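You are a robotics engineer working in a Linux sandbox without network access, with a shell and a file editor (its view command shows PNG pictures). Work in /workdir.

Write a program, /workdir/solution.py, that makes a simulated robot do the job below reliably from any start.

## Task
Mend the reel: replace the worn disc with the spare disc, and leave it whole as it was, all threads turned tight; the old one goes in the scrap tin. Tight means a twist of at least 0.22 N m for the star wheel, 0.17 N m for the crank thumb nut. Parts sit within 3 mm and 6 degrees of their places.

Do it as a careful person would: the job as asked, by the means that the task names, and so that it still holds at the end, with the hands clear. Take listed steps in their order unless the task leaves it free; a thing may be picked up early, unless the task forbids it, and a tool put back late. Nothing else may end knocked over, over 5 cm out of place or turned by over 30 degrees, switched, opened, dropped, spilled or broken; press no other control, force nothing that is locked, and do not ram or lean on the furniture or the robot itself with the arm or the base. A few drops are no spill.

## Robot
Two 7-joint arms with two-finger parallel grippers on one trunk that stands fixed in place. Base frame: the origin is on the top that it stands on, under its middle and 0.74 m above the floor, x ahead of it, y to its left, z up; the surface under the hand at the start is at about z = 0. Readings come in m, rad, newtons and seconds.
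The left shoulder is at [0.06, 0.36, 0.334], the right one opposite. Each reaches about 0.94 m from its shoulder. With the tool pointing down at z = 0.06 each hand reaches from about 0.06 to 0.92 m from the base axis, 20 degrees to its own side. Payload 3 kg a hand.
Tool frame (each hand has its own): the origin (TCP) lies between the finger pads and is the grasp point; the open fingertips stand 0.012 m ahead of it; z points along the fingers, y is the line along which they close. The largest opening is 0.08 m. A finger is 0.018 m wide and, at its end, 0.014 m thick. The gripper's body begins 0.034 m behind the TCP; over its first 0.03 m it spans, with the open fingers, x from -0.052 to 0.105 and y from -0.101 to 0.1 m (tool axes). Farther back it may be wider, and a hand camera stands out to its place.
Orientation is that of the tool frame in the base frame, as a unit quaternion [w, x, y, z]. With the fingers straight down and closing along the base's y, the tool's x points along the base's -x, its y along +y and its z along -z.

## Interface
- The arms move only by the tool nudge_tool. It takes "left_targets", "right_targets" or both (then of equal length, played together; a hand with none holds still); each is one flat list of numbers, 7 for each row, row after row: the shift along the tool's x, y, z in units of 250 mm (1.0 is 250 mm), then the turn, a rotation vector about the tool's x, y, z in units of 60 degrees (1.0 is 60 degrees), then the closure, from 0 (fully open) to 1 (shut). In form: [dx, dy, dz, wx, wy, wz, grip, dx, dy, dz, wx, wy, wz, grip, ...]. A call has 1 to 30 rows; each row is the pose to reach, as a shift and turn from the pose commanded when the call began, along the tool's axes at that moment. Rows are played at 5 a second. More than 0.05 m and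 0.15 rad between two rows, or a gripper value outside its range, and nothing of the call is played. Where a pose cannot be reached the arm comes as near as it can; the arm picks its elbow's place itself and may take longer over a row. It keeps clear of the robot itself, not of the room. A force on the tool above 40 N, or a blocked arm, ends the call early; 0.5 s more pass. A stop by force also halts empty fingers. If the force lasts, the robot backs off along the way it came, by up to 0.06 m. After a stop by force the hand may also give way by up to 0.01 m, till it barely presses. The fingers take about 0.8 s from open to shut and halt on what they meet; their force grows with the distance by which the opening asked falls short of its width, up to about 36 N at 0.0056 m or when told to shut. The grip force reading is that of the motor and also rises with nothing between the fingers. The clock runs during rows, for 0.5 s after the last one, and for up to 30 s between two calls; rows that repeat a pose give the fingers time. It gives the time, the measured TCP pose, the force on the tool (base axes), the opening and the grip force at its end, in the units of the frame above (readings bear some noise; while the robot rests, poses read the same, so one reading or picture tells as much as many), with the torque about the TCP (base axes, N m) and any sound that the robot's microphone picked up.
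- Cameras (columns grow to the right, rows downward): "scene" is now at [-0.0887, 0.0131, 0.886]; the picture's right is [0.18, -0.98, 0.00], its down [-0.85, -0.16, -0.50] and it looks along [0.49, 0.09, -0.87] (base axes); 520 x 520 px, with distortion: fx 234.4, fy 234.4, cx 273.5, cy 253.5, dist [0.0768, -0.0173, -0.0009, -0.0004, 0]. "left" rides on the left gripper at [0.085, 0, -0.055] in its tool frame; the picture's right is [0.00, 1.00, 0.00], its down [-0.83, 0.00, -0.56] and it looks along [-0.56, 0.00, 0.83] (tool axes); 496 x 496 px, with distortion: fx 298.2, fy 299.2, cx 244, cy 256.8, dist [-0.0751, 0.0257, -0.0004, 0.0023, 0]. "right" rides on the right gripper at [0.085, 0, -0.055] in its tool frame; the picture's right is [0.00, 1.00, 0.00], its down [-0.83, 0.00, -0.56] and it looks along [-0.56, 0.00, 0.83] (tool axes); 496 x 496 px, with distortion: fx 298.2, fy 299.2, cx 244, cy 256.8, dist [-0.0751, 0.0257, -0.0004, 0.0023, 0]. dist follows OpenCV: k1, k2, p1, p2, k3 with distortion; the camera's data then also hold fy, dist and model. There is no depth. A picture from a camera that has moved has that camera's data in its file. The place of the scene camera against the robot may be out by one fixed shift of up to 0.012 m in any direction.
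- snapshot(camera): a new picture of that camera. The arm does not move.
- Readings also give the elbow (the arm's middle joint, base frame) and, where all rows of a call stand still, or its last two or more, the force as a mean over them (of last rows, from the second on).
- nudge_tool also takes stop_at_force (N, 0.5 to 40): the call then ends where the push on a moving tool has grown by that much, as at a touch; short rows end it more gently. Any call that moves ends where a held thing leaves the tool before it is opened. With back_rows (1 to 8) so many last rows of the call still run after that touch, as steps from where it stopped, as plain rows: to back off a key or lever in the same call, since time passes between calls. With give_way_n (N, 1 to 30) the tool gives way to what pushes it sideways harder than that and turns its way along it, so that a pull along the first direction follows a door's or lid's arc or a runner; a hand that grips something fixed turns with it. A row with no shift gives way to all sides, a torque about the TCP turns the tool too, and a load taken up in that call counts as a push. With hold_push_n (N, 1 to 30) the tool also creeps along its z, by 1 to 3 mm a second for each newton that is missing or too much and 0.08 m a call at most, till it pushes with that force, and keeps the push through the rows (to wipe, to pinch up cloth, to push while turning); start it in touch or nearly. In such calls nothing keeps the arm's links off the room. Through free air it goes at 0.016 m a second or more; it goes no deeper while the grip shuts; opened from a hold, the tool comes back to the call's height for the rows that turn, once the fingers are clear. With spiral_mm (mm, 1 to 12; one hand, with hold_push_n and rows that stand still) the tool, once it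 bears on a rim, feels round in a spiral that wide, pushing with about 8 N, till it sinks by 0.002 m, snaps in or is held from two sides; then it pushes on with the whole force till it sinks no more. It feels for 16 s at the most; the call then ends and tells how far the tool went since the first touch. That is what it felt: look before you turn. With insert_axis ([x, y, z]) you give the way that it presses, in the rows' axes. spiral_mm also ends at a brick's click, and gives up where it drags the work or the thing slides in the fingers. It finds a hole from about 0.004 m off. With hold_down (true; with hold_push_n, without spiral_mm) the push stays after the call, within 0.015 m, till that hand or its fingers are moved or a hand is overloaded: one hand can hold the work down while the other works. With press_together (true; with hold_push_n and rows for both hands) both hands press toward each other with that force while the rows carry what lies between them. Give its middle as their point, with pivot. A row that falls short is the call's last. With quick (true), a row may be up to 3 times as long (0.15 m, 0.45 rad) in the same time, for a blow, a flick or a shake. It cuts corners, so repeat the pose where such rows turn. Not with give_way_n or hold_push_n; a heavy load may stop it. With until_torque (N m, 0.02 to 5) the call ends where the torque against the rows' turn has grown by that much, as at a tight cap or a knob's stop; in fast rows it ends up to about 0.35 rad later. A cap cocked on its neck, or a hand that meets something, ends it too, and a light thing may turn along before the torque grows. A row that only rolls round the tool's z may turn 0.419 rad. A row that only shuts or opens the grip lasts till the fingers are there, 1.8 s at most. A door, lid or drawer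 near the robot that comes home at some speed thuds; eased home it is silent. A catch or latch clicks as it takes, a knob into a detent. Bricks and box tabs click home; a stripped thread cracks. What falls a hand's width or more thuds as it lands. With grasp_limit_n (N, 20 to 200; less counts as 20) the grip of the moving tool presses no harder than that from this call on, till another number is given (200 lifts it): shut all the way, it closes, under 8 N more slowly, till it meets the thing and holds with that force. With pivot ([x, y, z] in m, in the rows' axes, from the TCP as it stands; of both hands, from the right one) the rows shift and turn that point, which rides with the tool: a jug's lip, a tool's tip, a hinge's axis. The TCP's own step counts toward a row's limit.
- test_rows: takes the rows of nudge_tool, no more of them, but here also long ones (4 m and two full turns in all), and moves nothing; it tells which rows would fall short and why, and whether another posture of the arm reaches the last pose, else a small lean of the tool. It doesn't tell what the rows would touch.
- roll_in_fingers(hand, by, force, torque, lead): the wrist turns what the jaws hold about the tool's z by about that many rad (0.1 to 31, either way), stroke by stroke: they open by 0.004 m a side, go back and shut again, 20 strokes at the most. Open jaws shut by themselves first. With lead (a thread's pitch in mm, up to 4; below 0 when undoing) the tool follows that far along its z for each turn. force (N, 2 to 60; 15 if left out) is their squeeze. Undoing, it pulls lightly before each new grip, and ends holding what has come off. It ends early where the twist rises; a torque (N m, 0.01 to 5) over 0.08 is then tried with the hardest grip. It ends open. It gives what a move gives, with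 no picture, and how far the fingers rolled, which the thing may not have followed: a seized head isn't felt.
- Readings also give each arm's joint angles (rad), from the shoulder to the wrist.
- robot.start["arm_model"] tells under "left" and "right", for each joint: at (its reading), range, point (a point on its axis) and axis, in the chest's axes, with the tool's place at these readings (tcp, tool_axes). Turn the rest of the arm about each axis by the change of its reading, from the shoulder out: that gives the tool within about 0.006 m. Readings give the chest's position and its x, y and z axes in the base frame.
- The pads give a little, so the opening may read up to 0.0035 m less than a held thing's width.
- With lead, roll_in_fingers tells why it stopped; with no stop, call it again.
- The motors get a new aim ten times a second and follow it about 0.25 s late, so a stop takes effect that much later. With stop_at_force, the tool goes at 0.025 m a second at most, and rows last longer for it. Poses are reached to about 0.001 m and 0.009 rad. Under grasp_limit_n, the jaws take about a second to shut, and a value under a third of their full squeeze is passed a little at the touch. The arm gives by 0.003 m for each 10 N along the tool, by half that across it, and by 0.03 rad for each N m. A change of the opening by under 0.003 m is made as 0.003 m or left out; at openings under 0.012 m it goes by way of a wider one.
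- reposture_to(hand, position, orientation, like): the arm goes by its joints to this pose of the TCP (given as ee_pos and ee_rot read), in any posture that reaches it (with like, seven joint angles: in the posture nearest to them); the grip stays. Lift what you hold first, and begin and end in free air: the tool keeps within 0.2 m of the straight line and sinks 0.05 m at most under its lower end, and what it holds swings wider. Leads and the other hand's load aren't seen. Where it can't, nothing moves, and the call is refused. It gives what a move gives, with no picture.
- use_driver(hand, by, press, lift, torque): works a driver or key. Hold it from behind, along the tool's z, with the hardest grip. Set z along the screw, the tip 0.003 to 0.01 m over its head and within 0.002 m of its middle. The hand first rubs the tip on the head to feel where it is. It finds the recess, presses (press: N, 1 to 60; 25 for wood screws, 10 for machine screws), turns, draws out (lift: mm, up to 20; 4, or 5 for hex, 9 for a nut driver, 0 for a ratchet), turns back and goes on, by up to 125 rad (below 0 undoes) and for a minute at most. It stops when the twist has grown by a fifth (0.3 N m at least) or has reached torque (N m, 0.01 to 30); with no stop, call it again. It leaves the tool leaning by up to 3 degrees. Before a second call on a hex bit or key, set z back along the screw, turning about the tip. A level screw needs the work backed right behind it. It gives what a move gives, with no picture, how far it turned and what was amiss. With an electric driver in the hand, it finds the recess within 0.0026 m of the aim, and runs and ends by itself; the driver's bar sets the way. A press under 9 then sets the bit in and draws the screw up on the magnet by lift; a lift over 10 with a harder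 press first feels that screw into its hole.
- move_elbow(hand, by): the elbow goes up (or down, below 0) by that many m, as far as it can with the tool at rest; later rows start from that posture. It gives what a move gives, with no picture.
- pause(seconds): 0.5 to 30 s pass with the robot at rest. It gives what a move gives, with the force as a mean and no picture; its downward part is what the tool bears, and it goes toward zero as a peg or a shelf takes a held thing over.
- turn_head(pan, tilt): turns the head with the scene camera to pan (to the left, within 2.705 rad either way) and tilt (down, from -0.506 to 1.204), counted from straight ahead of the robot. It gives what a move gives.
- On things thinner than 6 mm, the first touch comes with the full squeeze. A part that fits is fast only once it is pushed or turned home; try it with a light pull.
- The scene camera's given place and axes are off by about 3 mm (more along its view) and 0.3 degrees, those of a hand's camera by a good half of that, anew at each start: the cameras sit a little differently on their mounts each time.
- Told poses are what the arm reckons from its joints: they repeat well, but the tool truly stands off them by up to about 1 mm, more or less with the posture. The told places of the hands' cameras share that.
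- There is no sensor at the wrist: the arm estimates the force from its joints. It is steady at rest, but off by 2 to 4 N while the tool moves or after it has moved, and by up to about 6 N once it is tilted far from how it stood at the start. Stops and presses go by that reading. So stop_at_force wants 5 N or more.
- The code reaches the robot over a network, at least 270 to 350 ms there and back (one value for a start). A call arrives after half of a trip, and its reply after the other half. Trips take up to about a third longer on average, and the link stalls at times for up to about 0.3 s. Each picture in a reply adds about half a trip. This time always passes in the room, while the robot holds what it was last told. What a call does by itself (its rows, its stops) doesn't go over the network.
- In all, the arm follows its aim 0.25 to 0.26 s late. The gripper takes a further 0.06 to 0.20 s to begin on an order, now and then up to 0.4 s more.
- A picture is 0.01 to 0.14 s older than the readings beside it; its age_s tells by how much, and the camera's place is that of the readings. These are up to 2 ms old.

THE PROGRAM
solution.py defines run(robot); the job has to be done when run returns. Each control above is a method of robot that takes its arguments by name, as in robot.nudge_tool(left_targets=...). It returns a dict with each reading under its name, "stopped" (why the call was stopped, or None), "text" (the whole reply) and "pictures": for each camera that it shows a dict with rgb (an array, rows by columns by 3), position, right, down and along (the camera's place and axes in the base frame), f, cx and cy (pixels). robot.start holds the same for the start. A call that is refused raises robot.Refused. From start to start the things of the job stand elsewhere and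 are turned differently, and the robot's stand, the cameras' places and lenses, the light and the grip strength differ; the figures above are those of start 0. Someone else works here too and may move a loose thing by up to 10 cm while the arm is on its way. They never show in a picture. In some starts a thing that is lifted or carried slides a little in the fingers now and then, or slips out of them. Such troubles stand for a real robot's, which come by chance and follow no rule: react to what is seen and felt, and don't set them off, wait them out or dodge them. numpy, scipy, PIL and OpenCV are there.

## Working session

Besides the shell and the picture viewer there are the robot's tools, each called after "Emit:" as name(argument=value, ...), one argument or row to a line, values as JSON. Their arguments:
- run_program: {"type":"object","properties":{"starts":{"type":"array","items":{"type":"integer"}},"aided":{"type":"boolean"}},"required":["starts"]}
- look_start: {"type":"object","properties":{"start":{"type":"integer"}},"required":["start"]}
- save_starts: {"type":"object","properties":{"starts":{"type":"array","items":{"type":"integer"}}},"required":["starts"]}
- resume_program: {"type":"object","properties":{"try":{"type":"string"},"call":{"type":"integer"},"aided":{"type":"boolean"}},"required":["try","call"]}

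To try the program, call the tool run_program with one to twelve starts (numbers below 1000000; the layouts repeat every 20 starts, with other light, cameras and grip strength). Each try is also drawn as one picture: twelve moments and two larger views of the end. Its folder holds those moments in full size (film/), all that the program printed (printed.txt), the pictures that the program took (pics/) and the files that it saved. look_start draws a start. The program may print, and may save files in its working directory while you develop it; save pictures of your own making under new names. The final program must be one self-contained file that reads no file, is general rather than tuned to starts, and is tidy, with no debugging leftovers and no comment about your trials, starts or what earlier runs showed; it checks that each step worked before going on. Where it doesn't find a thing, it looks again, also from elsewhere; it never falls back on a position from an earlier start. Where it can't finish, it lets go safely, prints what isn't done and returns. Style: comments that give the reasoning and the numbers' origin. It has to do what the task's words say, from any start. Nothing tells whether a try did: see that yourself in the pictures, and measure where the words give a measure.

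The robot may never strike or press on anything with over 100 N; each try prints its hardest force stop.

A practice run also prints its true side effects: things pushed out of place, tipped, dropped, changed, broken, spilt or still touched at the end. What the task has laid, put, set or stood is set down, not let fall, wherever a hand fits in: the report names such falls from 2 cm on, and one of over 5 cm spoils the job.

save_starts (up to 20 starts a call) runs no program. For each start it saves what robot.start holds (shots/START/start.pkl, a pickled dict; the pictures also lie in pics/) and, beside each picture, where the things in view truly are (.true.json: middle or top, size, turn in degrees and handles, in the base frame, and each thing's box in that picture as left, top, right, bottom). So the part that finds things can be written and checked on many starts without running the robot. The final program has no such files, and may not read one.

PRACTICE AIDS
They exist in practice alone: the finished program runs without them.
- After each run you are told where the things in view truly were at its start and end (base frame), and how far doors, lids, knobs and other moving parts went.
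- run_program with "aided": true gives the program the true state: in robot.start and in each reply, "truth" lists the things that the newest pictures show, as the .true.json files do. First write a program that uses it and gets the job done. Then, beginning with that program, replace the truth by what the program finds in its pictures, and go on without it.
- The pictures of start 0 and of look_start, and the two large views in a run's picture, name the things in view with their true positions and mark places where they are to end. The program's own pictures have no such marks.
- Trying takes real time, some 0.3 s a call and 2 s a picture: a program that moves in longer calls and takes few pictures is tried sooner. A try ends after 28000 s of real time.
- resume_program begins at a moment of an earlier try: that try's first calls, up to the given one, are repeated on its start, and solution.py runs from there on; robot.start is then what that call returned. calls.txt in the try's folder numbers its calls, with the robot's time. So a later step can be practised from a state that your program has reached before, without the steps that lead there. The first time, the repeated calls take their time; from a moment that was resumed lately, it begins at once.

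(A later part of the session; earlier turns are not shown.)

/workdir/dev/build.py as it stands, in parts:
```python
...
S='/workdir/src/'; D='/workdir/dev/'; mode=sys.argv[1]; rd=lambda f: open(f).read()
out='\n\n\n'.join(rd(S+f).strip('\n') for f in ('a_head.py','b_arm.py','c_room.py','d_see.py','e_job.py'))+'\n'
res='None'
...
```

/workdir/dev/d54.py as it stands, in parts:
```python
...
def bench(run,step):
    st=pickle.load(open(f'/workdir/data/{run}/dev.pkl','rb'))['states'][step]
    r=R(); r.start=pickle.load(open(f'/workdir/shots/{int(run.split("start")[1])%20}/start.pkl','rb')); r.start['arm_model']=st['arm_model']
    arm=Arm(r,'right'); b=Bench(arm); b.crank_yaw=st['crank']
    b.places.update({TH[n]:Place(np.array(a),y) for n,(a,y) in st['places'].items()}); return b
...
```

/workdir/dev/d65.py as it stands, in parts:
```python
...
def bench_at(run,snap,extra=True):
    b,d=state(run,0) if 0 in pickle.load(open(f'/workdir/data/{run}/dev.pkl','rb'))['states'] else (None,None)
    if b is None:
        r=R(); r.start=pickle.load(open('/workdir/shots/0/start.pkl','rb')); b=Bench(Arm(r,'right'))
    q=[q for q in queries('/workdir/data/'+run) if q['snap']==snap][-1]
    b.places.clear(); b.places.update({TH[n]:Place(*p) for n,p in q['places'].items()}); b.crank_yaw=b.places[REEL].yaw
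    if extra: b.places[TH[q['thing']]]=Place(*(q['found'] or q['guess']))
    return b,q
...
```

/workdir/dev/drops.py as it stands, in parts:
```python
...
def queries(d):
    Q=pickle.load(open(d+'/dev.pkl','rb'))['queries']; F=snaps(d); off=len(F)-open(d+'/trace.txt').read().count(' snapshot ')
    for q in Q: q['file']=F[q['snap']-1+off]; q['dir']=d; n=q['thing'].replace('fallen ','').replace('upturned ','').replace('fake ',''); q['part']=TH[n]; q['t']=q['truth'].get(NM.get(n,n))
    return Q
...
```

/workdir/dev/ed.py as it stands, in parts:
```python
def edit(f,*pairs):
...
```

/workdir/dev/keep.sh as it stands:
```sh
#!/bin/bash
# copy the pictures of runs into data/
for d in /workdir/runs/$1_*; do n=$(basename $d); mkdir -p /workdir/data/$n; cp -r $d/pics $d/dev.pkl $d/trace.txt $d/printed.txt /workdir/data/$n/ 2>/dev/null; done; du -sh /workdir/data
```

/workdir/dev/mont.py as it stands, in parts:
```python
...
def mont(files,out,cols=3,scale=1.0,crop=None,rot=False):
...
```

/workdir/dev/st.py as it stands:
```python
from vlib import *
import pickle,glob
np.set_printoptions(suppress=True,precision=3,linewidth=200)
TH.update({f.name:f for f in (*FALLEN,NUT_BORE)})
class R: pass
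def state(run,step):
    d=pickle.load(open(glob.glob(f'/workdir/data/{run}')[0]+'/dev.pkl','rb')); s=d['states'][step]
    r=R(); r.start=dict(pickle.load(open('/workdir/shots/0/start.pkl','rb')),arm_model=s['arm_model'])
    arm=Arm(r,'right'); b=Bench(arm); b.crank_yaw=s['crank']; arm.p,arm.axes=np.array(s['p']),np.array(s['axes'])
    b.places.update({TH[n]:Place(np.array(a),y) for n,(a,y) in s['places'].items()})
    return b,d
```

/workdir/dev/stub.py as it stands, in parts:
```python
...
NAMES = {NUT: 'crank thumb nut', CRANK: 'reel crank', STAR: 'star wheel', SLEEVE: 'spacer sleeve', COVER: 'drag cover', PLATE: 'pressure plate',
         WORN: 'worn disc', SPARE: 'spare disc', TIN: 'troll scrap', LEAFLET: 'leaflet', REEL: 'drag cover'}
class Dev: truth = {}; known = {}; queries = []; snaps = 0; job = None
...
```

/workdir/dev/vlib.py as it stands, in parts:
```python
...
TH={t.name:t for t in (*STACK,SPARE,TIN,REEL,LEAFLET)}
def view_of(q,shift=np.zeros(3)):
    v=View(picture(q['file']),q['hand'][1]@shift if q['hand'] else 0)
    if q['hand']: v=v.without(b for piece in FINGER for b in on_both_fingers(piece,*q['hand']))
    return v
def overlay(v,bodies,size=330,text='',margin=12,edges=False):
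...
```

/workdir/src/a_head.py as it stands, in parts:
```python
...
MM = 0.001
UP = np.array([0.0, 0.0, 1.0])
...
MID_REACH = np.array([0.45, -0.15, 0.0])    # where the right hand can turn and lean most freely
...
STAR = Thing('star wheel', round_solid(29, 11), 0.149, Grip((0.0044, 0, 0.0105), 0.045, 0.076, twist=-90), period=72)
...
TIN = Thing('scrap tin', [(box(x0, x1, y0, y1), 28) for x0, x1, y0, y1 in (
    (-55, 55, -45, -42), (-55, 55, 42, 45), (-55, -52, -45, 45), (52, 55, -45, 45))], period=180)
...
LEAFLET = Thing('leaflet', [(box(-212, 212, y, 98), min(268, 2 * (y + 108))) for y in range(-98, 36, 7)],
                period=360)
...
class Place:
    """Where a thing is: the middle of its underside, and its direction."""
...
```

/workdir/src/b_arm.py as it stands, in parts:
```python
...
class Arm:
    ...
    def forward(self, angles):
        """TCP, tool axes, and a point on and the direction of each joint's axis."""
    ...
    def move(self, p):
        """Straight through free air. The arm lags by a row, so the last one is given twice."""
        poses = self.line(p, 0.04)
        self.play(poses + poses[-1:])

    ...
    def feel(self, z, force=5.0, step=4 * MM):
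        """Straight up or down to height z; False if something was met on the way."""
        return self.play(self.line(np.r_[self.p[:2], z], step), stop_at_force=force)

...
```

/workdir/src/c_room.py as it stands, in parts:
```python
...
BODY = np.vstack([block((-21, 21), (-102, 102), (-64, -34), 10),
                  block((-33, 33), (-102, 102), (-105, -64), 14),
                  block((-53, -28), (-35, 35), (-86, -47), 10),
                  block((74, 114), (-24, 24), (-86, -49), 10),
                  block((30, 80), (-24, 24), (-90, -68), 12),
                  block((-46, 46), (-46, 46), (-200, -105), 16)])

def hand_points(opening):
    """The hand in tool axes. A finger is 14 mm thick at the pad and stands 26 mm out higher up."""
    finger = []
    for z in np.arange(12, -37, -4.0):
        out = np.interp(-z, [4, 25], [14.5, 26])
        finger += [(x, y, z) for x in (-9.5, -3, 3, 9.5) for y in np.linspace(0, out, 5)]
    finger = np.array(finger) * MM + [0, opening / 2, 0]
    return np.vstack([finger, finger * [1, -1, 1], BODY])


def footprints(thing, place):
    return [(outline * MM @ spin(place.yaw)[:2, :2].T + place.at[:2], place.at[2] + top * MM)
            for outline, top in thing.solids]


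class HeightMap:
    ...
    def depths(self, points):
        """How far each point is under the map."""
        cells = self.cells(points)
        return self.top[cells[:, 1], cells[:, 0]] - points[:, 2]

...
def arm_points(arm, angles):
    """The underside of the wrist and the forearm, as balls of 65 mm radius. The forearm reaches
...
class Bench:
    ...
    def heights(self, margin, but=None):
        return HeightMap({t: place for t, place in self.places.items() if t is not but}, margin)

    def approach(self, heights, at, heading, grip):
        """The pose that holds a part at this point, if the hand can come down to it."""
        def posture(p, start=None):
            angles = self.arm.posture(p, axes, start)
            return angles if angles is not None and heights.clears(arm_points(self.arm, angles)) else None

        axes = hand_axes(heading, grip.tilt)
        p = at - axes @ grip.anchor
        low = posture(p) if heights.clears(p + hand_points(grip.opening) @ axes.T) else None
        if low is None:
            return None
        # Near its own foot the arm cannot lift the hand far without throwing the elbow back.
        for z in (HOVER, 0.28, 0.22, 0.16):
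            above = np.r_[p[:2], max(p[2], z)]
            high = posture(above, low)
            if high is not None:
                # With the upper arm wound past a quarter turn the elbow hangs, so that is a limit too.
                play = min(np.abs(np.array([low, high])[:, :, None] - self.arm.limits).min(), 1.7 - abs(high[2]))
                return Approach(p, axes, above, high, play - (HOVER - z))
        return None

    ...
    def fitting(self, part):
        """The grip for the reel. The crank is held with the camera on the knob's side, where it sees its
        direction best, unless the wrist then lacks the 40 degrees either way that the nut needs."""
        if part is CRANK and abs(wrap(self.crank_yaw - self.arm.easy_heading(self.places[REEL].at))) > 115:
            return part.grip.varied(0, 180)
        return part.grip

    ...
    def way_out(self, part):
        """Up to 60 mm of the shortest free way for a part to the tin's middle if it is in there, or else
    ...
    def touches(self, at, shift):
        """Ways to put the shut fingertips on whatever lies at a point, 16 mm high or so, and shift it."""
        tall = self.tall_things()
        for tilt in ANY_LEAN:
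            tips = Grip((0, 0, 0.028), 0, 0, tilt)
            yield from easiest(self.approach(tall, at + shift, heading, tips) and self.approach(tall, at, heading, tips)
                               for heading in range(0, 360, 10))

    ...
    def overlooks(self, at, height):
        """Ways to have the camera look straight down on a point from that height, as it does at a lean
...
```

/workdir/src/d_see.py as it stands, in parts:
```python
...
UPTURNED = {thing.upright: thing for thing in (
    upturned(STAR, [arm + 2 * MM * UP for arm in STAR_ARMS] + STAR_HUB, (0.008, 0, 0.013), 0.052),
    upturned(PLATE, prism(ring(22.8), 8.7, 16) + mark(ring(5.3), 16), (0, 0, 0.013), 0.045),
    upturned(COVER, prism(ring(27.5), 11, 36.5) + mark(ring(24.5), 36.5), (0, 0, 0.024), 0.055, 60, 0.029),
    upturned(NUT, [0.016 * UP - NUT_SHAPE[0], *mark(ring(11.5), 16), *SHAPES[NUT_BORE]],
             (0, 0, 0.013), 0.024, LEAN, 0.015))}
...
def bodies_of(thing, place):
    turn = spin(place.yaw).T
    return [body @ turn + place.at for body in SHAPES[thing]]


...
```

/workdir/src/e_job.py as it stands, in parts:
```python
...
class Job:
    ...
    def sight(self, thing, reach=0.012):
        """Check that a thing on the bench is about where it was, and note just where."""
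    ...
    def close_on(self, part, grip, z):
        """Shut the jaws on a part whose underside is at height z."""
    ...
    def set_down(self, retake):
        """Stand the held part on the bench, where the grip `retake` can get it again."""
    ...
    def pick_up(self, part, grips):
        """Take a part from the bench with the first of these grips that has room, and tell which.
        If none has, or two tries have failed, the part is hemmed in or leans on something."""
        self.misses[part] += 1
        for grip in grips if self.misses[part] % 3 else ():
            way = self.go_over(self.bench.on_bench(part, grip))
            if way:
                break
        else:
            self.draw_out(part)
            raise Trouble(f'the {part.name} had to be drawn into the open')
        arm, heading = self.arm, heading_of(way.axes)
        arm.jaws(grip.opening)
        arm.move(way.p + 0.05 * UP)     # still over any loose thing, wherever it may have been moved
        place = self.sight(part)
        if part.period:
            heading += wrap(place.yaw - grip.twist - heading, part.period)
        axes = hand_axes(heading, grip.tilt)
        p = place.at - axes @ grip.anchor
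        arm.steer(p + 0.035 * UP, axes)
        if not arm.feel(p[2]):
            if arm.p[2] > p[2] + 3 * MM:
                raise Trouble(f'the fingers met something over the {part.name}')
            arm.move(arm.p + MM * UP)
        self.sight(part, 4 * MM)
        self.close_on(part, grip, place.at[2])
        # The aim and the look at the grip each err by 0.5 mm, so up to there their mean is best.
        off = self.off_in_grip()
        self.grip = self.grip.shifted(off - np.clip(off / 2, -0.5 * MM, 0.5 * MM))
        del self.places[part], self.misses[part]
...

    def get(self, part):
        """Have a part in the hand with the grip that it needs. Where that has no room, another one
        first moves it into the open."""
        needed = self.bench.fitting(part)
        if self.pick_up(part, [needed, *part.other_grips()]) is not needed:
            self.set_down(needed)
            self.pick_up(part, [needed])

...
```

Emit:
run_program(
  starts=[162,163,167,168,170,172,174,176],
  aided=true,
)

```text
start 162: the program ran to its end; ended at 2203 s after 905 calls; force stops 2, the hardest at 40 N; side effects: none; picture: runs/049_start162/film.png
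truly, at the start (base frame, m): spare disc middle [0.554, -0.118, 0.005], turned -75.0 degrees; drag cover middle [0.55, 0.002, 0.115], turned 0.0 degrees; spacer sleeve middle [0.55, 0.002, 0.141], turned 0.0 degrees; reel crank middle [0.563, 0.002, 0.18], turned 0.0 degrees; star wheel middle [0.552, 0.002, 0.154], turned 0.0 degrees; crank thumb nut middle [0.55, 0.002, 0.177], turned 0.0 degrees; troll scrap top [0.753, -0.048, 0.004], turned 172.0 degrees; leaflet middle [0.465, 0.312, 0.133], turned 3.0 degrees
truly, at the end (base frame, m): spare disc middle [0.554, -0.118, 0.005], turned -75.0 degrees; pressure plate middle [0.4, -0.26, 0.008], turned 5.0 degrees; drag cover middle [0.48, -0.301, 0.018], turned -7.0 degrees; spacer sleeve middle [0.56, -0.3, 0.008], turned 131.0 degrees; reel crank middle [0.706, -0.23, 0.019], turned -60.0 degrees; star wheel middle [0.641, -0.278, 0.006], turned 70.0 degrees; crank thumb nut middle [0.172, 0.078, 0.012], turned -37.0 degrees; worn disc middle [0.379, -0.18, 0.005], turned -99.0 degrees; troll scrap top [0.753, -0.048, 0.004], turned 172.0 degrees; leaflet middle [0.465, 0.312, 0.133], turned 3.0 degrees
shaft [549.3   1.8   0. ] crank 0.0 {'spare disc': 'err [-0.2 -1.   0. ] -0.0 tilt 0'}
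BAD thumb nut c146 s15 [-56.  -1. 212.] ([-393.0, 86.0, 12.0], 84) ['stand', ' to be drawn into the open', ' cannot get over the bench', ' cannot get over the bench', ' cannot get over the bench', ' cannot get over the bench', ' cannot get over the bench']
OK  crank c198 s22 [-174.  -25.   59.] ([-164.0, -32.0, 19.0], 0) []
OK  crank c225 s31 [-132.  -16.  148.] ([-102.0, -6.0, 17.0], 78) ['stand', ' to be drawn into the open']
OK  crank c273 s43 [-132.  -16.  125.] ([-111.0, -4.0, 15.0], 82) ['stand', ' to be drawn into the open', ' to be drawn into the open']
OK  star wheel c405 s53 [ -47. -199.   59.] ([-50.0, -198.0, 6.0], 0) []
OK  star wheel c437 s72 [-40. -60. 202.] ([-49.0, -72.0, 6.0], 0) ['se is now the measured one', 'se is now the measured one', ' to be drawn into the open']
OK  sleeve c549 s87 [ -71. -121.  126.] ([-70.0, -119.0, 8.0], 0) ['sleeve is not where it was']
OK  sleeve c607 s98 [-50. -72. 143.] ([-51.0, -72.0, 8.0], 0) []
OK  cover c677 s105 [ -1.   2. 207.] ([-0.0, 0.0, 115.0], 0) ['shaft']
OK  cover c705 s110 [ -1.   2. 207.] ([1.0, 0.0, 115.0], 0) ['shaft']
OK  pressure plate c750 s120 [-152. -259.   60.] ([-148.0, -252.0, 8.0], 0) []
OK  pressure plate c785 s128 [-31. -43. 206.] ([-80.0, -73.0, 8.0], 0) []
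OK  worn disc c838 s137 [-125. -142.   61.] ([-122.0, -141.0, 5.0], 0) []
OK  worn disc c868 s144 [ -78. -105.  181.] ([-85.0, -115.0, 5.0], 0) []
The reel is mended, and the worn disc is in the tin.
END [] calls 905 t 2202.6 cpu 993 elbow y -0.4451 shaft [550.06   1.87] low {'leaflet': 0.72, 'thumb nut': 0.33, 'crank': 0.42, 'scrap tin': 0.52, 'spare disc': 0.39, 'star wheel': 0.3, 'sleeve': 0.29, 'cover': 0.57, 'pressure plate': 0.53, 'worn disc': 0.6}

start 163: the program ran to its end; ended at 472 s after 217 calls; force stops 0; side effects: none; picture: runs/049_start163/film.png
truly, at the start (base frame, m): spare disc middle [0.207, -0.069, 0.005], turned 92.0 degrees; drag cover middle [0.352, 0.1, 0.115], turned -90.0 degrees; reel crank middle [0.352, 0.087, 0.18], turned -90.0 degrees; star wheel middle [0.352, 0.098, 0.154], turned -90.0 degrees; crank thumb nut middle [0.352, 0.1, 0.177], turned -90.0 degrees; troll scrap top [0.406, -0.123, 0.004], turned -111.0 degrees; leaflet middle [0.619, -0.011, 0.133], turned -99.0 degrees
truly, at the end (base frame, m): spare disc middle [0.207, -0.069, 0.005], turned 92.0 degrees; drag cover middle [0.352, 0.1, 0.115], turned -90.0 degrees; reel crank middle [0.352, 0.087, 0.18], turned -90.0 degrees; star wheel middle [0.352, 0.098, 0.154], turned -90.0 degrees; crank thumb nut middle [0.399, -0.301, 0.008], turned 73.0 degrees; troll scrap top [0.406, -0.123, 0.004], turned -111.0 degrees; scrap tin middle [0.406, -0.123, 0.014], turned -111.0 degrees; leaflet middle [0.619, -0.011, 0.133], turned -99.0 degrees
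shaft [352.13 100.7    0.  ] crank -89.9 {'spare disc': 'err [0.4 0.  0. ] 0.0 tilt 0'}
-11.25833025,  -6.5       ],
       [ -9.19238816,  -9.19238816],
       [ -6.5       , -11.25833025],
       [ -3.36464759, -12.55703574],
       [ -0.        , -13.        ],
       [  3.36464759, -12.55703574],
       [  6.5       , -11.25833025],
       [  9.19238816,  -9.19238816],
       [ 11.25833025,  -6.5       ],
       [ 12.55703574,  -3.36464759]]), 16)], seat=0.169, grip=Grip(at=(0, 0, 0.012), width=0.024, opening=0.033, tilt=0.0, twist=0.0), period=0.0, upright=None, release=None)

END [] calls 217 t 471.0 cpu 112 elbow y -0.4189 shaft [352.25  99.98] low {'leaflet': 0.65, 'thumb nut': 0.34, 'crank': 0.52, 'scrap tin': 0.48, 'spare disc': 0.57, 'fallen thumb nut': 0.42}

start 167: the program ran to its end; ended at 379 s after 187 calls; force stops 0; side effects: none; picture: runs/049_start167/film.png
truly, at the start (base frame, m): spare disc middle [0.272, 0.026, 0.005], turned 23.0 degrees; drag cover middle [0.352, 0.1, 0.115], turned -90.0 degrees; reel crank middle [0.352, 0.087, 0.18], turned -90.0 degrees; star wheel middle [0.352, 0.098, 0.154], turned -90.0 degrees; crank thumb nut middle [0.352, 0.1, 0.177], turned -90.0 degrees; troll scrap top [0.256, -0.161, 0.004], turned -147.0 degrees; leaflet middle [0.62, 0.01, 0.133], turned -75.0 degrees
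truly, at the end (base frame, m): spare disc middle [0.272, 0.026, 0.005], turned 23.0 degrees; drag cover middle [0.352, 0.1, 0.115], turned -90.0 degrees; reel crank middle [0.352, 0.087, 0.18], turned -90.0 degrees; star wheel middle [0.352, 0.098, 0.154], turned -90.0 degrees; crank thumb nut middle [0.37, -0.039, 0.008], turned -135.0 degrees; troll scrap top [0.256, -0.161, 0.004], turned -147.0 degrees; scrap tin middle [0.256, -0.161, 0.014], turned -147.0 degrees; leaflet middle [0.62, 0.01, 0.133], turned -75.0 degrees
shaft [352.    99.31   0.  ] crank -90.0 {'spare disc': 'err [ 0.1 -0.8  0. ] -0.0 tilt 0'}
-11.25833025,  -6.5       ],
       [ -9.19238816,  -9.19238816],
       [ -6.5       , -11.25833025],
       [ -3.36464759, -12.55703574],
       [ -0.        , -13.        ],
       [  3.36464759, -12.55703574],
       [  6.5       , -11.25833025],
       [  9.19238816,  -9.19238816],
       [ 11.25833025,  -6.5       ],
       [ 12.55703574,  -3.36464759]]), 16)], seat=0.169, grip=Grip(at=(0, 0, 0.012), width=0.024, opening=0.033, tilt=0.0, twist=0.0), period=0.0, upright=None, release=None)

END [] calls 187 t 378.4 cpu 53 elbow y -0.3771 shaft [351.83 100.11] low {'leaflet': 0.67, 'thumb nut': 0.34, 'crank': 0.5, 'scrap tin': 0.48, 'spare disc': 0.53}

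start 168: the program ran to its end; ended at 351 s after 164 calls; force stops 0; side effects: none; picture: runs/049_start168/film.png
truly, at the start (base frame, m): spare disc middle [0.304, -0.159, 0.005], turned 125.0 degrees; drag cover middle [0.302, 0.15, 0.115], turned -90.0 degrees; reel crank middle [0.302, 0.137, 0.18], turned -90.0 degrees; star wheel middle [0.302, 0.148, 0.154], turned -90.0 degrees; crank thumb nut middle [0.302, 0.15, 0.177], turned -90.0 degrees; troll scrap top [0.31, -0.026, 0.004], turned 117.0 degrees; leaflet middle [0.559, 0.063, 0.133], turned -88.0 degrees
truly, at the end (base frame, m): spare disc middle [0.304, -0.159, 0.005], turned 125.0 degrees; drag cover middle [0.302, 0.15, 0.115], turned -90.0 degrees; reel crank middle [0.302, 0.137, 0.18], turned -90.0 degrees; star wheel middle [0.302, 0.148, 0.154], turned -90.0 degrees; crank thumb nut middle [0.434, -0.105, 0.008], turned 110.0 degrees; troll scrap top [0.31, -0.026, 0.004], turned 117.0 degrees; scrap tin middle [0.31, -0.026, 0.014], turned 117.0 degrees; leaflet middle [0.559, 0.063, 0.133], turned -88.0 degrees
shaft [302.12 151.02   0.  ] crank -90.0 {'spare disc': 'err [-0.1 -0.1  0. ] 0.0 tilt 0'}
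-11.25833025,  -6.5       ],
       [ -9.19238816,  -9.19238816],
       [ -6.5       , -11.25833025],
       [ -3.36464759, -12.55703574],
       [ -0.        , -13.        ],
       [  3.36464759, -12.55703574],
       [  6.5       , -11.25833025],
       [  9.19238816,  -9.19238816],
       [ 11.25833025,  -6.5       ],
       [ 12.55703574,  -3.36464759]]), 16)], seat=0.169, grip=Grip(at=(0, 0, 0.012), width=0.024, opening=0.033, tilt=0.0, twist=0.0), period=0.0, upright=None, release=None)

END [] calls 164 t 350.1 cpu 46 elbow y -0.3911 shaft [301.93 150.29] low {'leaflet': 0.54, 'thumb nut': 0.35, 'crank': 0.49, 'scrap tin': 0.51, 'spare disc': 0.65}

start 170: the program ran to its end; ended at 558 s after 285 calls; force stops 0; side effects: none; picture: runs/049_start170/film.png
truly, at the start (base frame, m): spare disc middle [0.258, -0.078, 0.005], turned 153.0 degrees; drag cover middle [0.352, 0.1, 0.115], turned -90.0 degrees; reel crank middle [0.352, 0.087, 0.18], turned -90.0 degrees; star wheel middle [0.352, 0.098, 0.154], turned -90.0 degrees; crank thumb nut middle [0.352, 0.1, 0.177], turned -90.0 degrees; troll scrap top [0.387, -0.055, 0.004], turned 122.0 degrees; leaflet middle [0.62, 0.169, 0.133], turned -94.0 degrees
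truly, at the end (base frame, m): spare disc middle [0.258, -0.078, 0.005], turned 153.0 degrees; drag cover middle [0.352, 0.1, 0.115], turned -90.0 degrees; reel crank middle [0.352, 0.087, 0.18], turned -90.0 degrees; star wheel middle [0.352, 0.098, 0.154], turned -90.0 degrees; crank thumb nut middle [0.485, -0.201, 0.008], turned 48.0 degrees; troll scrap top [0.387, -0.055, 0.004], turned 122.0 degrees; scrap tin middle [0.387, -0.055, 0.014], turned 122.0 degrees; leaflet middle [0.62, 0.169, 0.133], turned -94.0 degrees
shaft [352.27 100.96   0.  ] crank -89.9 {'spare disc': 'err [ 1.1 -0.5  0. ] 0.0 tilt 0'}
OK  thumb nut c144 s14 [ -0.   0. 213.] ([0.0, 0.0, 182.0], 0) ['shaft']
-11.25833025,  -6.5       ],
       [ -9.19238816,  -9.19238816],
       [ -6.5       , -11.25833025],
       [ -3.36464759, -12.55703574],
       [ -0.        , -13.        ],
       [  3.36464759, -12.55703574],
       [  6.5       , -11.25833025],
       [  9.19238816,  -9.19238816],
       [ 11.25833025,  -6.5       ],
       [ 12.55703574,  -3.36464759]]), 16)], seat=0.169, grip=Grip(at=(0, 0, 0.012), width=0.024, opening=0.033, tilt=0.0, twist=0.0), period=0.0, upright=None, release=None)

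END [] calls 285 t 557.7 cpu 77 elbow y -0.4002 shaft [351.99 100.11] low {'leaflet': 0.73, 'thumb nut': 0.33, 'crank': 0.51, 'scrap tin': 0.53, 'spare disc': 0.59, 'fallen thumb nut': 0.44}

start 172: the program ran to its end; ended at 343 s after 166 calls; force stops 0; side effects: none; picture: runs/049_start172/film.png
truly, at the start (base frame, m): spare disc middle [0.414, 0.0, 0.005], turned -119.0 degrees; drag cover middle [0.352, 0.2, 0.115], turned -90.0 degrees; reel crank middle [0.352, 0.187, 0.18], turned -90.0 degrees; star wheel middle [0.352, 0.198, 0.154], turned -90.0 degrees; crank thumb nut middle [0.352, 0.2, 0.177], turned -90.0 degrees; troll scrap top [0.247, -0.135, 0.004], turned -29.0 degrees; leaflet middle [0.622, 0.323, 0.133], turned -97.0 degrees
truly, at the end (base frame, m): spare disc middle [0.414, 0.0, 0.005], turned -119.0 degrees; drag cover middle [0.352, 0.2, 0.115], turned -90.0 degrees; reel crank middle [0.352, 0.187, 0.18], turned -90.0 degrees; star wheel middle [0.352, 0.198, 0.154], turned -90.0 degrees; crank thumb nut middle [0.217, 0.155, 0.008], turned 124.0 degrees; troll scrap top [0.247, -0.135, 0.004], turned -29.0 degrees; scrap tin middle [0.247, -0.135, 0.014], turned -29.0 degrees; leaflet middle [0.622, 0.323, 0.133], turned -97.0 degrees
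shaft [352.51 200.74   0.  ] crank -90.2 {'spare disc': 'err [ 1.  -0.5  0. ] -0.0 tilt 0'}
-11.25833025,  -6.5       ],
       [ -9.19238816,  -9.19238816],
       [ -6.5       , -11.25833025],
       [ -3.36464759, -12.55703574],
       [ -0.        , -13.        ],
       [  3.36464759, -12.55703574],
       [  6.5       , -11.25833025],
       [  9.19238816,  -9.19238816],
       [ 11.25833025,  -6.5       ],
       [ 12.55703574,  -3.36464759]]), 16)], seat=0.169, grip=Grip(at=(0, 0, 0.012), width=0.024, opening=0.033, tilt=0.0, twist=0.0), period=0.0, upright=None, release=None)

END [] calls 166 t 342.6 cpu 44 elbow y -0.3651 shaft [352.4  200.05] low {'leaflet': 0.68, 'thumb nut': 0.35, 'crank': 0.5, 'scrap tin': 0.6, 'spare disc': 0.45}

start 174: the program ran to its end; ended at 349 s after 166 calls; force stops 0; side effects: none; picture: runs/049_start174/film.png
truly, at the start (base frame, m): spare disc middle [0.745, 0.009, 0.005], turned -89.0 degrees; drag cover middle [0.55, 0.002, 0.115], turned 0.0 degrees; spacer sleeve middle [0.55, 0.002, 0.141], turned 0.0 degrees; reel crank middle [0.563, 0.002, 0.18], turned 0.0 degrees; star wheel middle [0.552, 0.002, 0.154], turned 0.0 degrees; crank thumb nut middle [0.55, 0.002, 0.177], turned 0.0 degrees; troll scrap top [0.879, -0.131, 0.004], turned 176.0 degrees; leaflet middle [0.546, 0.27, 0.133], turned -7.0 degrees
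truly, at the end (base frame, m): spare disc middle [0.745, 0.009, 0.005], turned -89.0 degrees; drag cover middle [0.55, 0.002, 0.115], turned 0.0 degrees; spacer sleeve middle [0.55, 0.002, 0.141], turned 0.0 degrees; reel crank middle [0.563, 0.002, 0.18], turned 0.0 degrees; star wheel middle [0.552, 0.002, 0.154], turned 0.0 degrees; crank thumb nut middle [0.57, -0.067, 0.008], turned 131.0 degrees; troll scrap top [0.879, -0.131, 0.004], turned 176.0 degrees; scrap tin middle [0.879, -0.131, 0.014], turned 176.0 degrees; leaflet middle [0.546, 0.27, 0.133], turned -7.0 degrees
shaft [549.08   1.97   0.  ] crank -0.2 {'spare disc': 'err [0.6 0.9 0. ] -0.0 tilt 0'}
-11.25833025,  -6.5       ],
       [ -9.19238816,  -9.19238816],
       [ -6.5       , -11.25833025],
       [ -3.36464759, -12.55703574],
       [ -0.        , -13.        ],
       [  3.36464759, -12.55703574],
       [  6.5       , -11.25833025],
       [  9.19238816,  -9.19238816],
       [ 11.25833025,  -6.5       ],
       [ 12.55703574,  -3.36464759]]), 16)], seat=0.169, grip=Grip(at=(0, 0, 0.012), width=0.024, opening=0.033, tilt=0.0, twist=0.0), period=0.0, upright=None, release=None)

END [] calls 166 t 348.3 cpu 45 elbow y -0.343 shaft [550.43   1.9 ] low {'leaflet': 0.7, 'thumb nut': 0.34, 'crank': 0.46, 'scrap tin': 0.49, 'spare disc': 0.54}

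start 176: the program ran to its end; ended at 2339 s after 989 calls; force stops 0; side effects: none; picture: runs/049_start176/film.png
truly, at the start (base frame, m): spare disc middle [0.276, 0.002, 0.005], turned -100.0 degrees; drag cover middle [0.302, 0.15, 0.115], turned -90.0 degrees; reel crank middle [0.302, 0.137, 0.18], turned -90.0 degrees; star wheel middle [0.302, 0.148, 0.154], turned -90.0 degrees; crank thumb nut middle [0.302, 0.15, 0.177], turned -90.0 degrees; troll scrap top [0.409, -0.123, 0.004], turned -114.0 degrees; leaflet middle [0.521, 0.271, 0.133], turned -87.0 degrees
truly, at the end (base frame, m): 
shaft [302.98 150.12   0.  ] crank -90.2 {'spare disc': 'err [ 0.3 -1.   0. ] -0.0 tilt 0'}
OK  thumb nut c139 s14 [ -0.   0. 229.] ([-1.0, -1.0, 182.0], 0) ['shaft']
OK  thumb nut c168 s18 [  0.  -0. 213.] ([-1.0, -1.0, 182.0], 0) ['shaft']
OK  crank c214 s43 [ 18.   7. 204.] ([88.0, -23.0, 11.0], 94) ['stand', ' to be drawn into the open', 'stand']
BAD crank c333 s61 [269. 111.  59.] ([288.0, 116.0, 39.0], 19) [' crank is not where it was', ' crank is not where it was', ' to be drawn into the open', ' crank is not where it was', ' crank is not where it was', ' to be drawn into the open']
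OK  star wheel c490 s81 [ 48.  27. 203.] None ['stand']
BAD star wheel c578 s85 [ 69.  67. 135.] ([104.0, 110.0, 6.0], 180) ['stand', 'at the upturned star wheel']
OK  sleeve c607 s93 [250. 277.  60.] ([244.0, 267.0, 8.0], 0) []
OK  sleeve c641 s99 [171. 106. 111.] ([175.0, 116.0, 8.0], 0) []
OK  cover c690 s108 [340. 260.  62.] ([347.0, 242.0, 18.0], 0) []
OK  cover c722 s121 [313. 231.  62.] ([317.0, 243.0, 18.0], 0) [' cover is not where it was']
OK  pressure plate c799 s130 [470.  -3.  61.] ([457.0, -10.0, 8.0], 0) []
OK  pressure plate c831 s137 [366. -40.  61.] ([372.0, -39.0, 8.0], 0) []
OK  worn disc c881 s150 [168. 183. 273.] ([158.0, 185.0, 5.0], 0) []
OK  worn disc c932 s161 [168. 183. 273.] ([252.0, 195.0, 5.0], 180) []
The reel is mended, and the worn disc is in the tin.
END [] calls 989 t 2338.6 cpu 866 elbow y -0.446 shaft [302.69 149.15] low {'leaflet': 0.67, 'thumb nut': 0.33, 'crank': 0.27, 'scrap tin': 0.42, 'spare disc': 0.47, 'fallen crank': 0.46, 'star wheel': 0.38, 'upturned star wheel': 0.42, 'sleeve': 0.3, 'cover': 0.57, 'pressure plate': 0.58, 'worn disc': 0.46}
```

```bash
cd /workdir; dev/keep.sh 049; cp dev/final_046.py solution.py; sed -i "s/REEL: 'drag cover'}/REEL: 'drag cover', NUT_BORE: 'crank thumb nut'}/" dev/harness.py; cat > dev/tr.sh <<'E'
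#!/bin/bash
awk -v a=$2 -v b=$3 '$1+0>=a && $1+0<=b {p=1} $1+0>b {p=0} p' /workdir/data/$1/trace.txt | grep -v "test_rows every\|snapshot\|find s[cp]" | sed 's/l changed by as much.*/STOP/; s/ Tz [-0-9.]*//; s/ ff [-0-9.]*//' | cut -c1-175; echo
E
chmod +x dev/tr.sh; dev/tr.sh 049_start162 160 186; dev/tr.sh 049_start162 456 470;  dev/tr.sh 049_start176 345 372 | grep -v look_from
```

```text
1.7G	/workdir/data
160 t341 search/look_down/look_from/move p 499.8 34.6 206.9 h -60.1 F -2.1 -0.5 -1.2 w 32.8  
    likeliest thumb nut snap 13 z 0.30 [[0.16, 0.16], [0.25, 0.22], [0.13, 0.11]]  true [ 0.157  0.086 -0.005]
162 t348 go_over/swing/rise/move p 500.2 34.1 340.0 h -60.1 F -1.8 -0.3 -0.5 w 32.8 q 0.85 0.25 0.05 1.75 -0.56 1.42 -1.02  
163 t350 look_down/look_from/go_over/swing/swing p 299.2 34.5 339.7 h 239.9 F -2.5 1.1 -1.1 w 32.8 q 0.92 0.12 0.11 1.86 -0.02 1.75 -0.01  
165 t352 search/look_down/look_from/move p 300.3 34.0 207.0 h 240.1 F -1.4 0.4 0.2 w 32.8  
    likeliest fallen thumb nut snap 14 z 0.30 [[0.35, 0.35], [0.69, 0.69], [0.29, 0.28]] [-0.74 -0.23] err [0.9 0.6 5. ] 90.4 tilt 84
167 t358 go_over/swing/rise/move p 299.5 34.6 339.8 h 240.1 F -2.5 0.1 0.6 w 32.8 q 0.97 0.12 0.06 1.86 -0.01 1.75 -0.01  
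168 t360 look_down/look_from/go_over/swing/swing p 191.6 106.4 339.6 h 210.0 F -0.9 -1.2 -0.9 w 32.8 q 1.19 0.10 -0.04 1.91 0.34 1.63 0.56  
170 t362 search/look_down/look_from/move p 192.2 105.9 106.3 h 210.0 F -2.0 0.9 0.2 w 32.8  
    likeliest fallen thumb nut snap 15 z 0.20 [[0.42], [0.66], [0.28]] [-0.75 -0.33] err [1.1 1.1 5. ] 92.3 tilt 84
172 t368 go_over/swing/rise/move p 192.6 106.2 340.2 h 210.0 F -2.3 0.4 0.7 w 32.8 q 1.14 0.10 0.01 1.91 0.33 1.63 0.56  
173 t374 pick_up/draw_out/go_over/swing/swing p 158.3 86.4 160.2 h 110.1 F -0.5 -0.3 0.0 w 32.8 q -0.30 0.51 1.46 2.62 -0.89 0.41 -3.15  
175 t376 get/pick_up/draw_out/jaws p 158.3 86.4 160.1 h 110.1 F -0.4 -0.3 0.0 w 0.0  
176 t377 get/pick_up/draw_out/move p 158.7 86.2 80.5 h 110.1 F -0.7 -1.2 1.1 w 0.0  
177 t384 get/pick_up/draw_out/feel p 157.9 86.4 38.4 h 110.1 F -0.5 0.2 0.4 w 0.0 STOP
178 t387 stand_up/get/pick_up/draw_out/push p 180.2 58.6 33.9 h 110.1 F -1.9 0.9 5.3 w 0.0  
179 t390 get/pick_up/draw_out/feel p 180.4 59.1 82.8 h 110.1 F 0.3 0.2 -0.9 w 0.0  
180 t392 get/pick_up/draw_out/jaws p 180.3 59.1 82.6 h 110.1 F 0.5 0.2 -0.9 w 79.4  
TROUBLE the fallen thumb nut had to be drawn into the open
181 t396 trial/recover/get_clear/feel p 180.4 59.3 142.7 h 110.1 F -1.2 0.7 -0.1 w 79.4  
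182 t398 go_over/swing/rise/move p 180.1 59.1 158.9 h 110.1 F -1.5 0.6 0.3 w 79.4 q -0.46 0.51 1.53 2.68 -0.87 0.40 -3.24  
TROUBLE the hand cannot get over the bench
183 t402 trial/recover/get_clear/feel p 180.1 59.2 158.8 h 110.1 F -1.6 0.6 0.3 w 79.4  
TROUBLE the hand cannot get over the bench
184 t406 trial/recover/get_clear/feel p 180.1 59.1 158.8 h 110.1 F -1.6 0.6 0.3 w 79.4  
TROUBLE the hand cannot get over the bench
185 t411 trial/recover/get_clear/feel p 180.2 59.1 158.8 h 110.1 F -1.5 0.5 0.4 w 79.4  
TROUBLE the hand cannot get over the bench
186 t415 trial/recover/get_clear/feel p 180.1 59.1 158.8 h 110.1 F -1.6 0.6 0.4 w 79.4  
TROUBLE the hand cannot get over the bench

456 t1346 go_over/swing/rise/move p 503.3 -93.3 339.7 h 270.0 F -0.9 1.5 1.1 w 76.4 q 0.39 -0.10 0.14 2.16 0.02 1.07 -1.04  
457 t1348 get/pick_up/go_over/swing/swing p 507.6 -73.0 339.8 h 269.8 F -0.9 -0.5 1.0 w 76.4 q 0.41 -0.14 0.07 2.28 0.53 0.86 -1.41  
459 t1350 trial/get/pick_up/jaws p 507.6 -72.9 339.8 h 269.9 F -0.7 -0.7 0.9 w 76.4  
460 t1352 trial/get/pick_up/move p 507.3 -73.1 66.4 h 269.8 F -0.7 1.5 -0.2 w 76.4  
    find star wheel snap 58 score 0.44 moved [ 0.2 -0.4] 0.0 err [-0.4 -0.8  0. ] 0.0 tilt 0
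462 t1354 trial/get/pick_up/steer p 507.6 -73.3 50.7 h 269.8 F -1.1 1.0 0.3 w 76.4  
463 t1357 trial/get/pick_up/feel p 508.0 -73.3 16.5 h 269.8 F -1.1 2.2 0.0 w 76.4  
    find star wheel snap 59 score 0.43 moved [ 0.4 -0.4] 1.7 err [-0.  -1.2  0. ] 1.7 tilt 0
465 t1359 get/pick_up/close_on/jaws p 508.8 -73.4 19.9 h 269.9 F -0.9 -1.3 6.6 w 45.4 ol passed its limit at 40 N (the readings are from after the stop); the commanded pose is
TROUBLE the arm was stopped in row 1 (right hand): the force on the tool passed its limit at 40 N (the readings are from after the stop); the commanded pose is now the measure
466 t1361 trial/recover/get_clear/jaws p 508.5 -73.5 19.8 h 269.8 F -0.8 -0.8 1.0 w 57.3  
467 t1365 trial/recover/get_clear/feel p 507.5 -72.8 78.4 h 269.9 F -1.9 0.1 -1.4 w 57.3  
468 t1367 go_over/swing/rise/move p 506.6 -72.4 338.3 h 269.8 F -0.6 0.9 0.5 w 57.3 q 0.42 -0.14 0.06 2.28 0.53 0.86 -1.41  
469 t1370 look_down/look_from/go_over/swing/swing p 717.5 -28.1 346.5 h -29.8 F -2.5 0.7 1.0 w 57.3 q 0.60 0.45 -0.04 1.53 -0.63 0.96 -1.74  

    likeliest crank snap 46 z 0.30 [[0.42], [0.24], [0.24]] [ 0.2  -0.01] err [ 2.2 -1.3 -4. ] 0.5 tilt 19
347 t881 go_over/swing/rise/move p 444.6 -114.0 340.3 h 210.1 F 1.7 -0.8 -1.3 w 35.5 q 0.54 0.10 0.02 1.88 0.02 1.75 0.04  
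348 t885 get/pick_up/go_over/swing/swing p 411.3 -132.1 339.8 h -35.4 F 1.4 -0.8 -0.4 w 35.5 q 0.59 -0.40 -0.01 2.46 -0.00 1.07 -1.95  
350 t886 trial/get/pick_up/jaws p 411.3 -132.1 339.7 h -35.5 F 1.4 -0.9 -0.5 w 35.5  
351 t889 trial/get/pick_up/move p 410.6 -131.8 67.5 h -35.5 F 0.0 -1.3 1.5 w 35.5  
    find crank snap 47 score 0.14 moved [-1.6  3.3] 3.6 err [0.7 2.  0. ] 4.0 tilt 19
    find crank snap 47 score 0.11 moved [-5.   3.3] -0.8 err [-2.8  2.   0. ] -0.4 tilt 19
TROUBLE the crank is not where it was
353 t895 trial/recover/get_clear/feel p 411.3 -131.8 127.6 h -35.5 F -0.2 -1.2 -0.3 w 35.5  
354 t897 go_over/swing/rise/move p 411.2 -131.7 340.3 h -35.5 F 0.7 -1.5 0.3 w 35.5 q 0.56 -0.40 0.01 2.46 0.01 1.08 -1.95  
    find thumb nut snap 48 score 0.77 moved [-0.5  0. ] 0.0 err [-0.4 -2.   0. ] -0.0 tilt 0
    find crank snap 48 score 0.48 moved [-0.2 -1.1] -0.7 err [ 2.  -2.4  0. ] -0.2 tilt 19
358 t906 get/pick_up/go_over/swing/swing p 411.1 -133.1 340.1 h -36.4 F 2.1 -0.2 0.3 w 35.5 q 0.59 -0.40 -0.02 2.47 -0.01 1.07 -1.93  
360 t908 trial/get/pick_up/jaws p 411.1 -133.1 340.1 h -36.4 F 2.0 -0.3 0.5 w 35.5  
361 t910 trial/get/pick_up/move p 410.8 -132.8 67.4 h -36.4 F -0.2 -1.7 0.2 w 35.5  
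    find crank snap 49 score 0.10 moved [ -7.6 -11.3] 16.4 err [ -5.6 -13.6   0. ] 16.1 tilt 19
    find crank snap 49 score 0.11 moved [-5.7  5. ] -1.1 err [-3.7  2.6  0. ] -1.3 tilt 19
TROUBLE the crank is not where it was
363 t916 trial/recover/get_clear/feel p 410.6 -132.9 127.4 h -36.4 F 1.0 -0.7 0.5 w 35.5  
364 t919 go_over/swing/rise/move p 410.6 -133.3 340.3 h -36.4 F -0.1 -1.4 -0.9 w 35.5 q 0.57 -0.40 0.01 2.47 0.00 1.07 -1.94  
    find thumb nut snap 50 score 0.78 moved [ 0.5 -0.5] 0.0 err [ 0.1 -2.5  0. ] -0.0 tilt 0
    find crank snap 50 score 0.46 moved [0. 0.] 0.0 err [ 2.  -2.4  0. ] -0.2 tilt 19
368 t929 pick_up/draw_out/go_over/swing/swing p 411.0 -132.9 339.6 h -79.7 F 0.6 -1.3 0.8 w 35.5 q 0.58 -0.40 -0.01 2.47 -0.00 1.07 -1.18  
370 t931 get/pick_up/draw_out/jaws p 411.0 -132.9 339.6 h -79.8 F 0.6 -1.3 0.8 w 0.0  
371 t933 get/pick_up/draw_out/move p 410.9 -133.1 84.8 h -79.8 F 1.1 -2.1 0.9 w 0.0  
372 t940 get/pick_up/draw_out/feel p 411.0 -133.0 41.9 h -79.8 F -0.3 -1.3 4.1 w 0.0 STOP
```

```bash
cd /workdir/dev && cat > d70.py <<'E'
from drops import *
import sys
ims=[]
for a in sys.argv[1:]:
    run,ss=a.split(':'); Q=queries('/workdir/data/'+run)
    for s in map(int,ss.split(',')):
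        q=[q for q in Q if q['snap']==s][-1]; v=view_of(q,q['shift']); pl=Place(*(q['found'] or q['guess'] or q['true']))
        ims.append(overlay(v,bodies_of(TH[q['thing']],pl),300,f"{run[-3:]} s{s} {q['thing']} {q['score']:.2f} t{(q['t'] or {}).get('tilt')}",margin=60))
mont(ims,'/workdir/pics/m.png',4)
E
sed -i "s/^TH.update({f.name:f for f in FALLEN})/TH.update({f.name:f for f in (*FALLEN,NUT_BORE)})/" st.py; python d70.py 049_start176:46,47,48,55 048_start156:52,53 049_start162:58,59
```

```text
(no output)
```

View /workdir/pics/m.png

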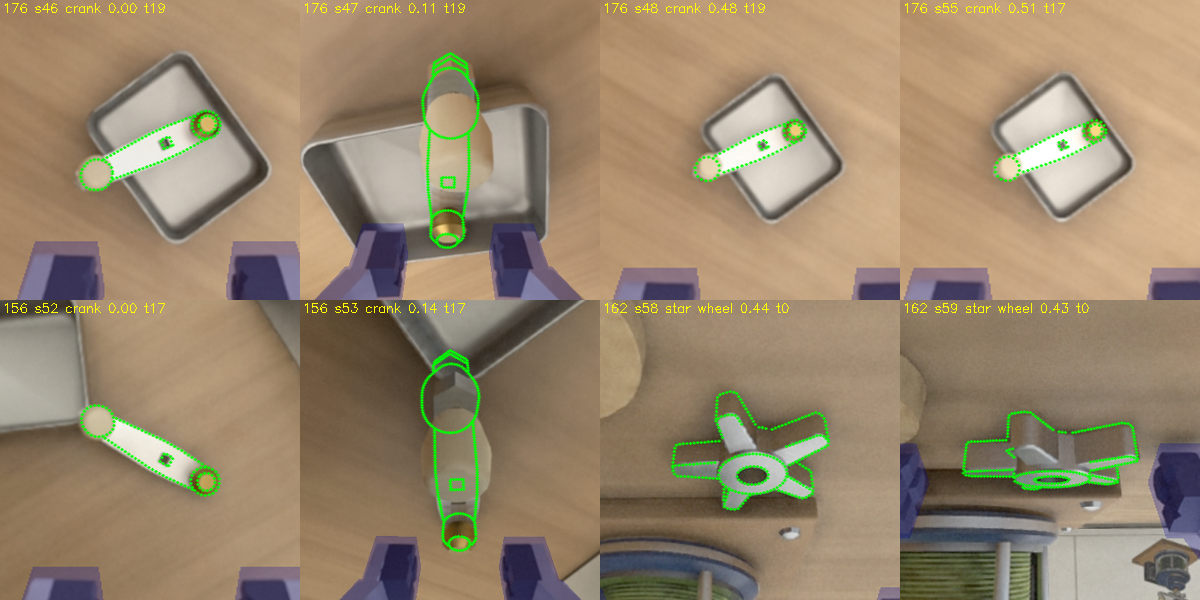

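```bash
cd /workdir/dev && python - <<'E'
from ed import edit
edit('c_room.py',
(('\n\ndef hand_points(opening):','\n\n\ndef footprints'),'''# A finger, counted from its pad's face: it is 14 mm thick at the pad and stands 26 mm out higher up.
FINGER_POINTS = MM * np.array([(x, y, z) for z in range(12, -37, -4) for x in (-9.5, -3, 3, 9.5)
                               for y in np.linspace(0, np.interp(-z, [4, 25], [14.5, 26]), 5)])


def hand_points(*openings):
    """The hand in tool axes, with the fingers at each of these openings."""
    return np.vstack([BODY, *((FINGER_POINTS + [0, opening / 2, 0]) * [1, side, 1]
                              for opening in openings for side in (-1, 1))])'''),
("hand_points(grip.opening) @","hand_points(grip.opening, grip.width) @"))
edit('e_job.py',
('''        place = self.sight(part)
        if part.period:
''','''        try:
            place = self.sight(part)
        except Trouble:
            if self.misses[part] > 1:
                self.lay_flat(part, grip, way)
            raise
        if part.period:
'''),
('''    def get(self, part):''','''    def lay_flat(self, part, grip, way):
        """A part that fits its outline only from above is propped on something. Take it as it is."""
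        self.arm.feel(way.p[2], step=1.5 * MM)
        self.close_on(part, grip, self.places[part].at[2])
        del self.places[part], self.misses[part]
        self.arm.move(self.arm.p + 0.04 * UP)
        self.set_down(self.bench.fitting(part))

    def get(self, part):'''),
("the part is hemmed in or leans on something.","the part is hemmed in."))
E
cat > d71.py <<'E'
from d65 import *
b,q=bench_at('049_start162',15,False)
l=[l for l in open('/workdir/data/049_start162/trace.txt') if l.startswith('182 ')][0]; now=np.array(l.split(' q ')[1].split()[:7],float)
hm,hand=b.heights(0.02),hand_points(0.08)
for w in b.overlooks(b.places[TIN].at,0.44)[:3]+b.overlooks(MID_REACH,0.5)[:5]:
    r=[]
    for a in np.linspace(now,w.angles,25):
        p,axes=b.arm.forward(a)[:2]; r.append((int((hm.depths(p+hand@axes.T-0.015*UP)>0).sum()),int((hm.depths(arm_points(b.arm,a))>0).sum())))
    print(r[:14])
b,q=bench_at('049_start176',85,False); U=UPTURNED[STAR]; b.places[U]=Place(*q['guess']); s=b.way_out(U); print(b.places[U],s,any(b.touches(b.places[U].at,s*0)),any(b.touches(b.places[U].at,s*0.3)),b.places[LEAFLET])
E
python d71.py
```

```text
[(0, 0), (0, 0), (0, 0), (0, 0), (0, 0), (0, 0), (0, 0), (0, 0), (0, 0), (4, 0), (28, 0), (97, 0), (302, 0), (308, 0)]
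[(0, 0), (0, 0), (0, 0), (0, 0), (0, 0), (0, 0), (0, 0), (0, 0), (0, 0), (0, 0), (24, 0), (55, 0), (261, 0), (313, 0)]
[(0, 0), (0, 0), (0, 0), (0, 0), (0, 0), (0, 0), (0, 0), (0, 0), (9, 0), (26, 0), (98, 0), (258, 0), (292, 0), (286, 0)]
[(0, 0), (0, 0), (0, 0), (0, 0), (0, 0), (0, 0), (0, 0), (0, 0), (0, 0), (0, 0), (12, 0), (25, 0), (8, 0), (0, 0)]
[(0, 0), (0, 0), (0, 0), (0, 0), (0, 0), (0, 0), (0, 0), (0, 0), (15, 0), (27, 0), (0, 0), (18, 0), (81, 0), (79, 0)]
[(0, 0), (0, 0), (0, 0), (0, 0), (0, 0), (0, 0), (0, 0), (0, 0), (0, 0), (27, 0), (36, 0), (18, 0), (3, 0), (65, 0)]
[(0, 0), (0, 0), (0, 0), (0, 0), (0, 0), (0, 0), (0, 0), (0, 0), (0, 0), (0, 0), (3, 0), (31, 0), (29, 0), (0, 0)]
[(0, 0), (0, 0), (0, 0), (0, 0), (0, 0), (0, 0), (0, 0), (0, 0), (0, 0), (0, 0), (0, 0), (0, 0), (0, 0), (0, 0)]
Place(at=array([0.412, 0.045, 0.   ]), yaw=np.float64(-15.143568205302554)) [-0.037 -0.047  0.   ] True True Place(at=array([0.519, 0.269, 0.   ]), yaw=np.float64(-87.27352813131878))
```

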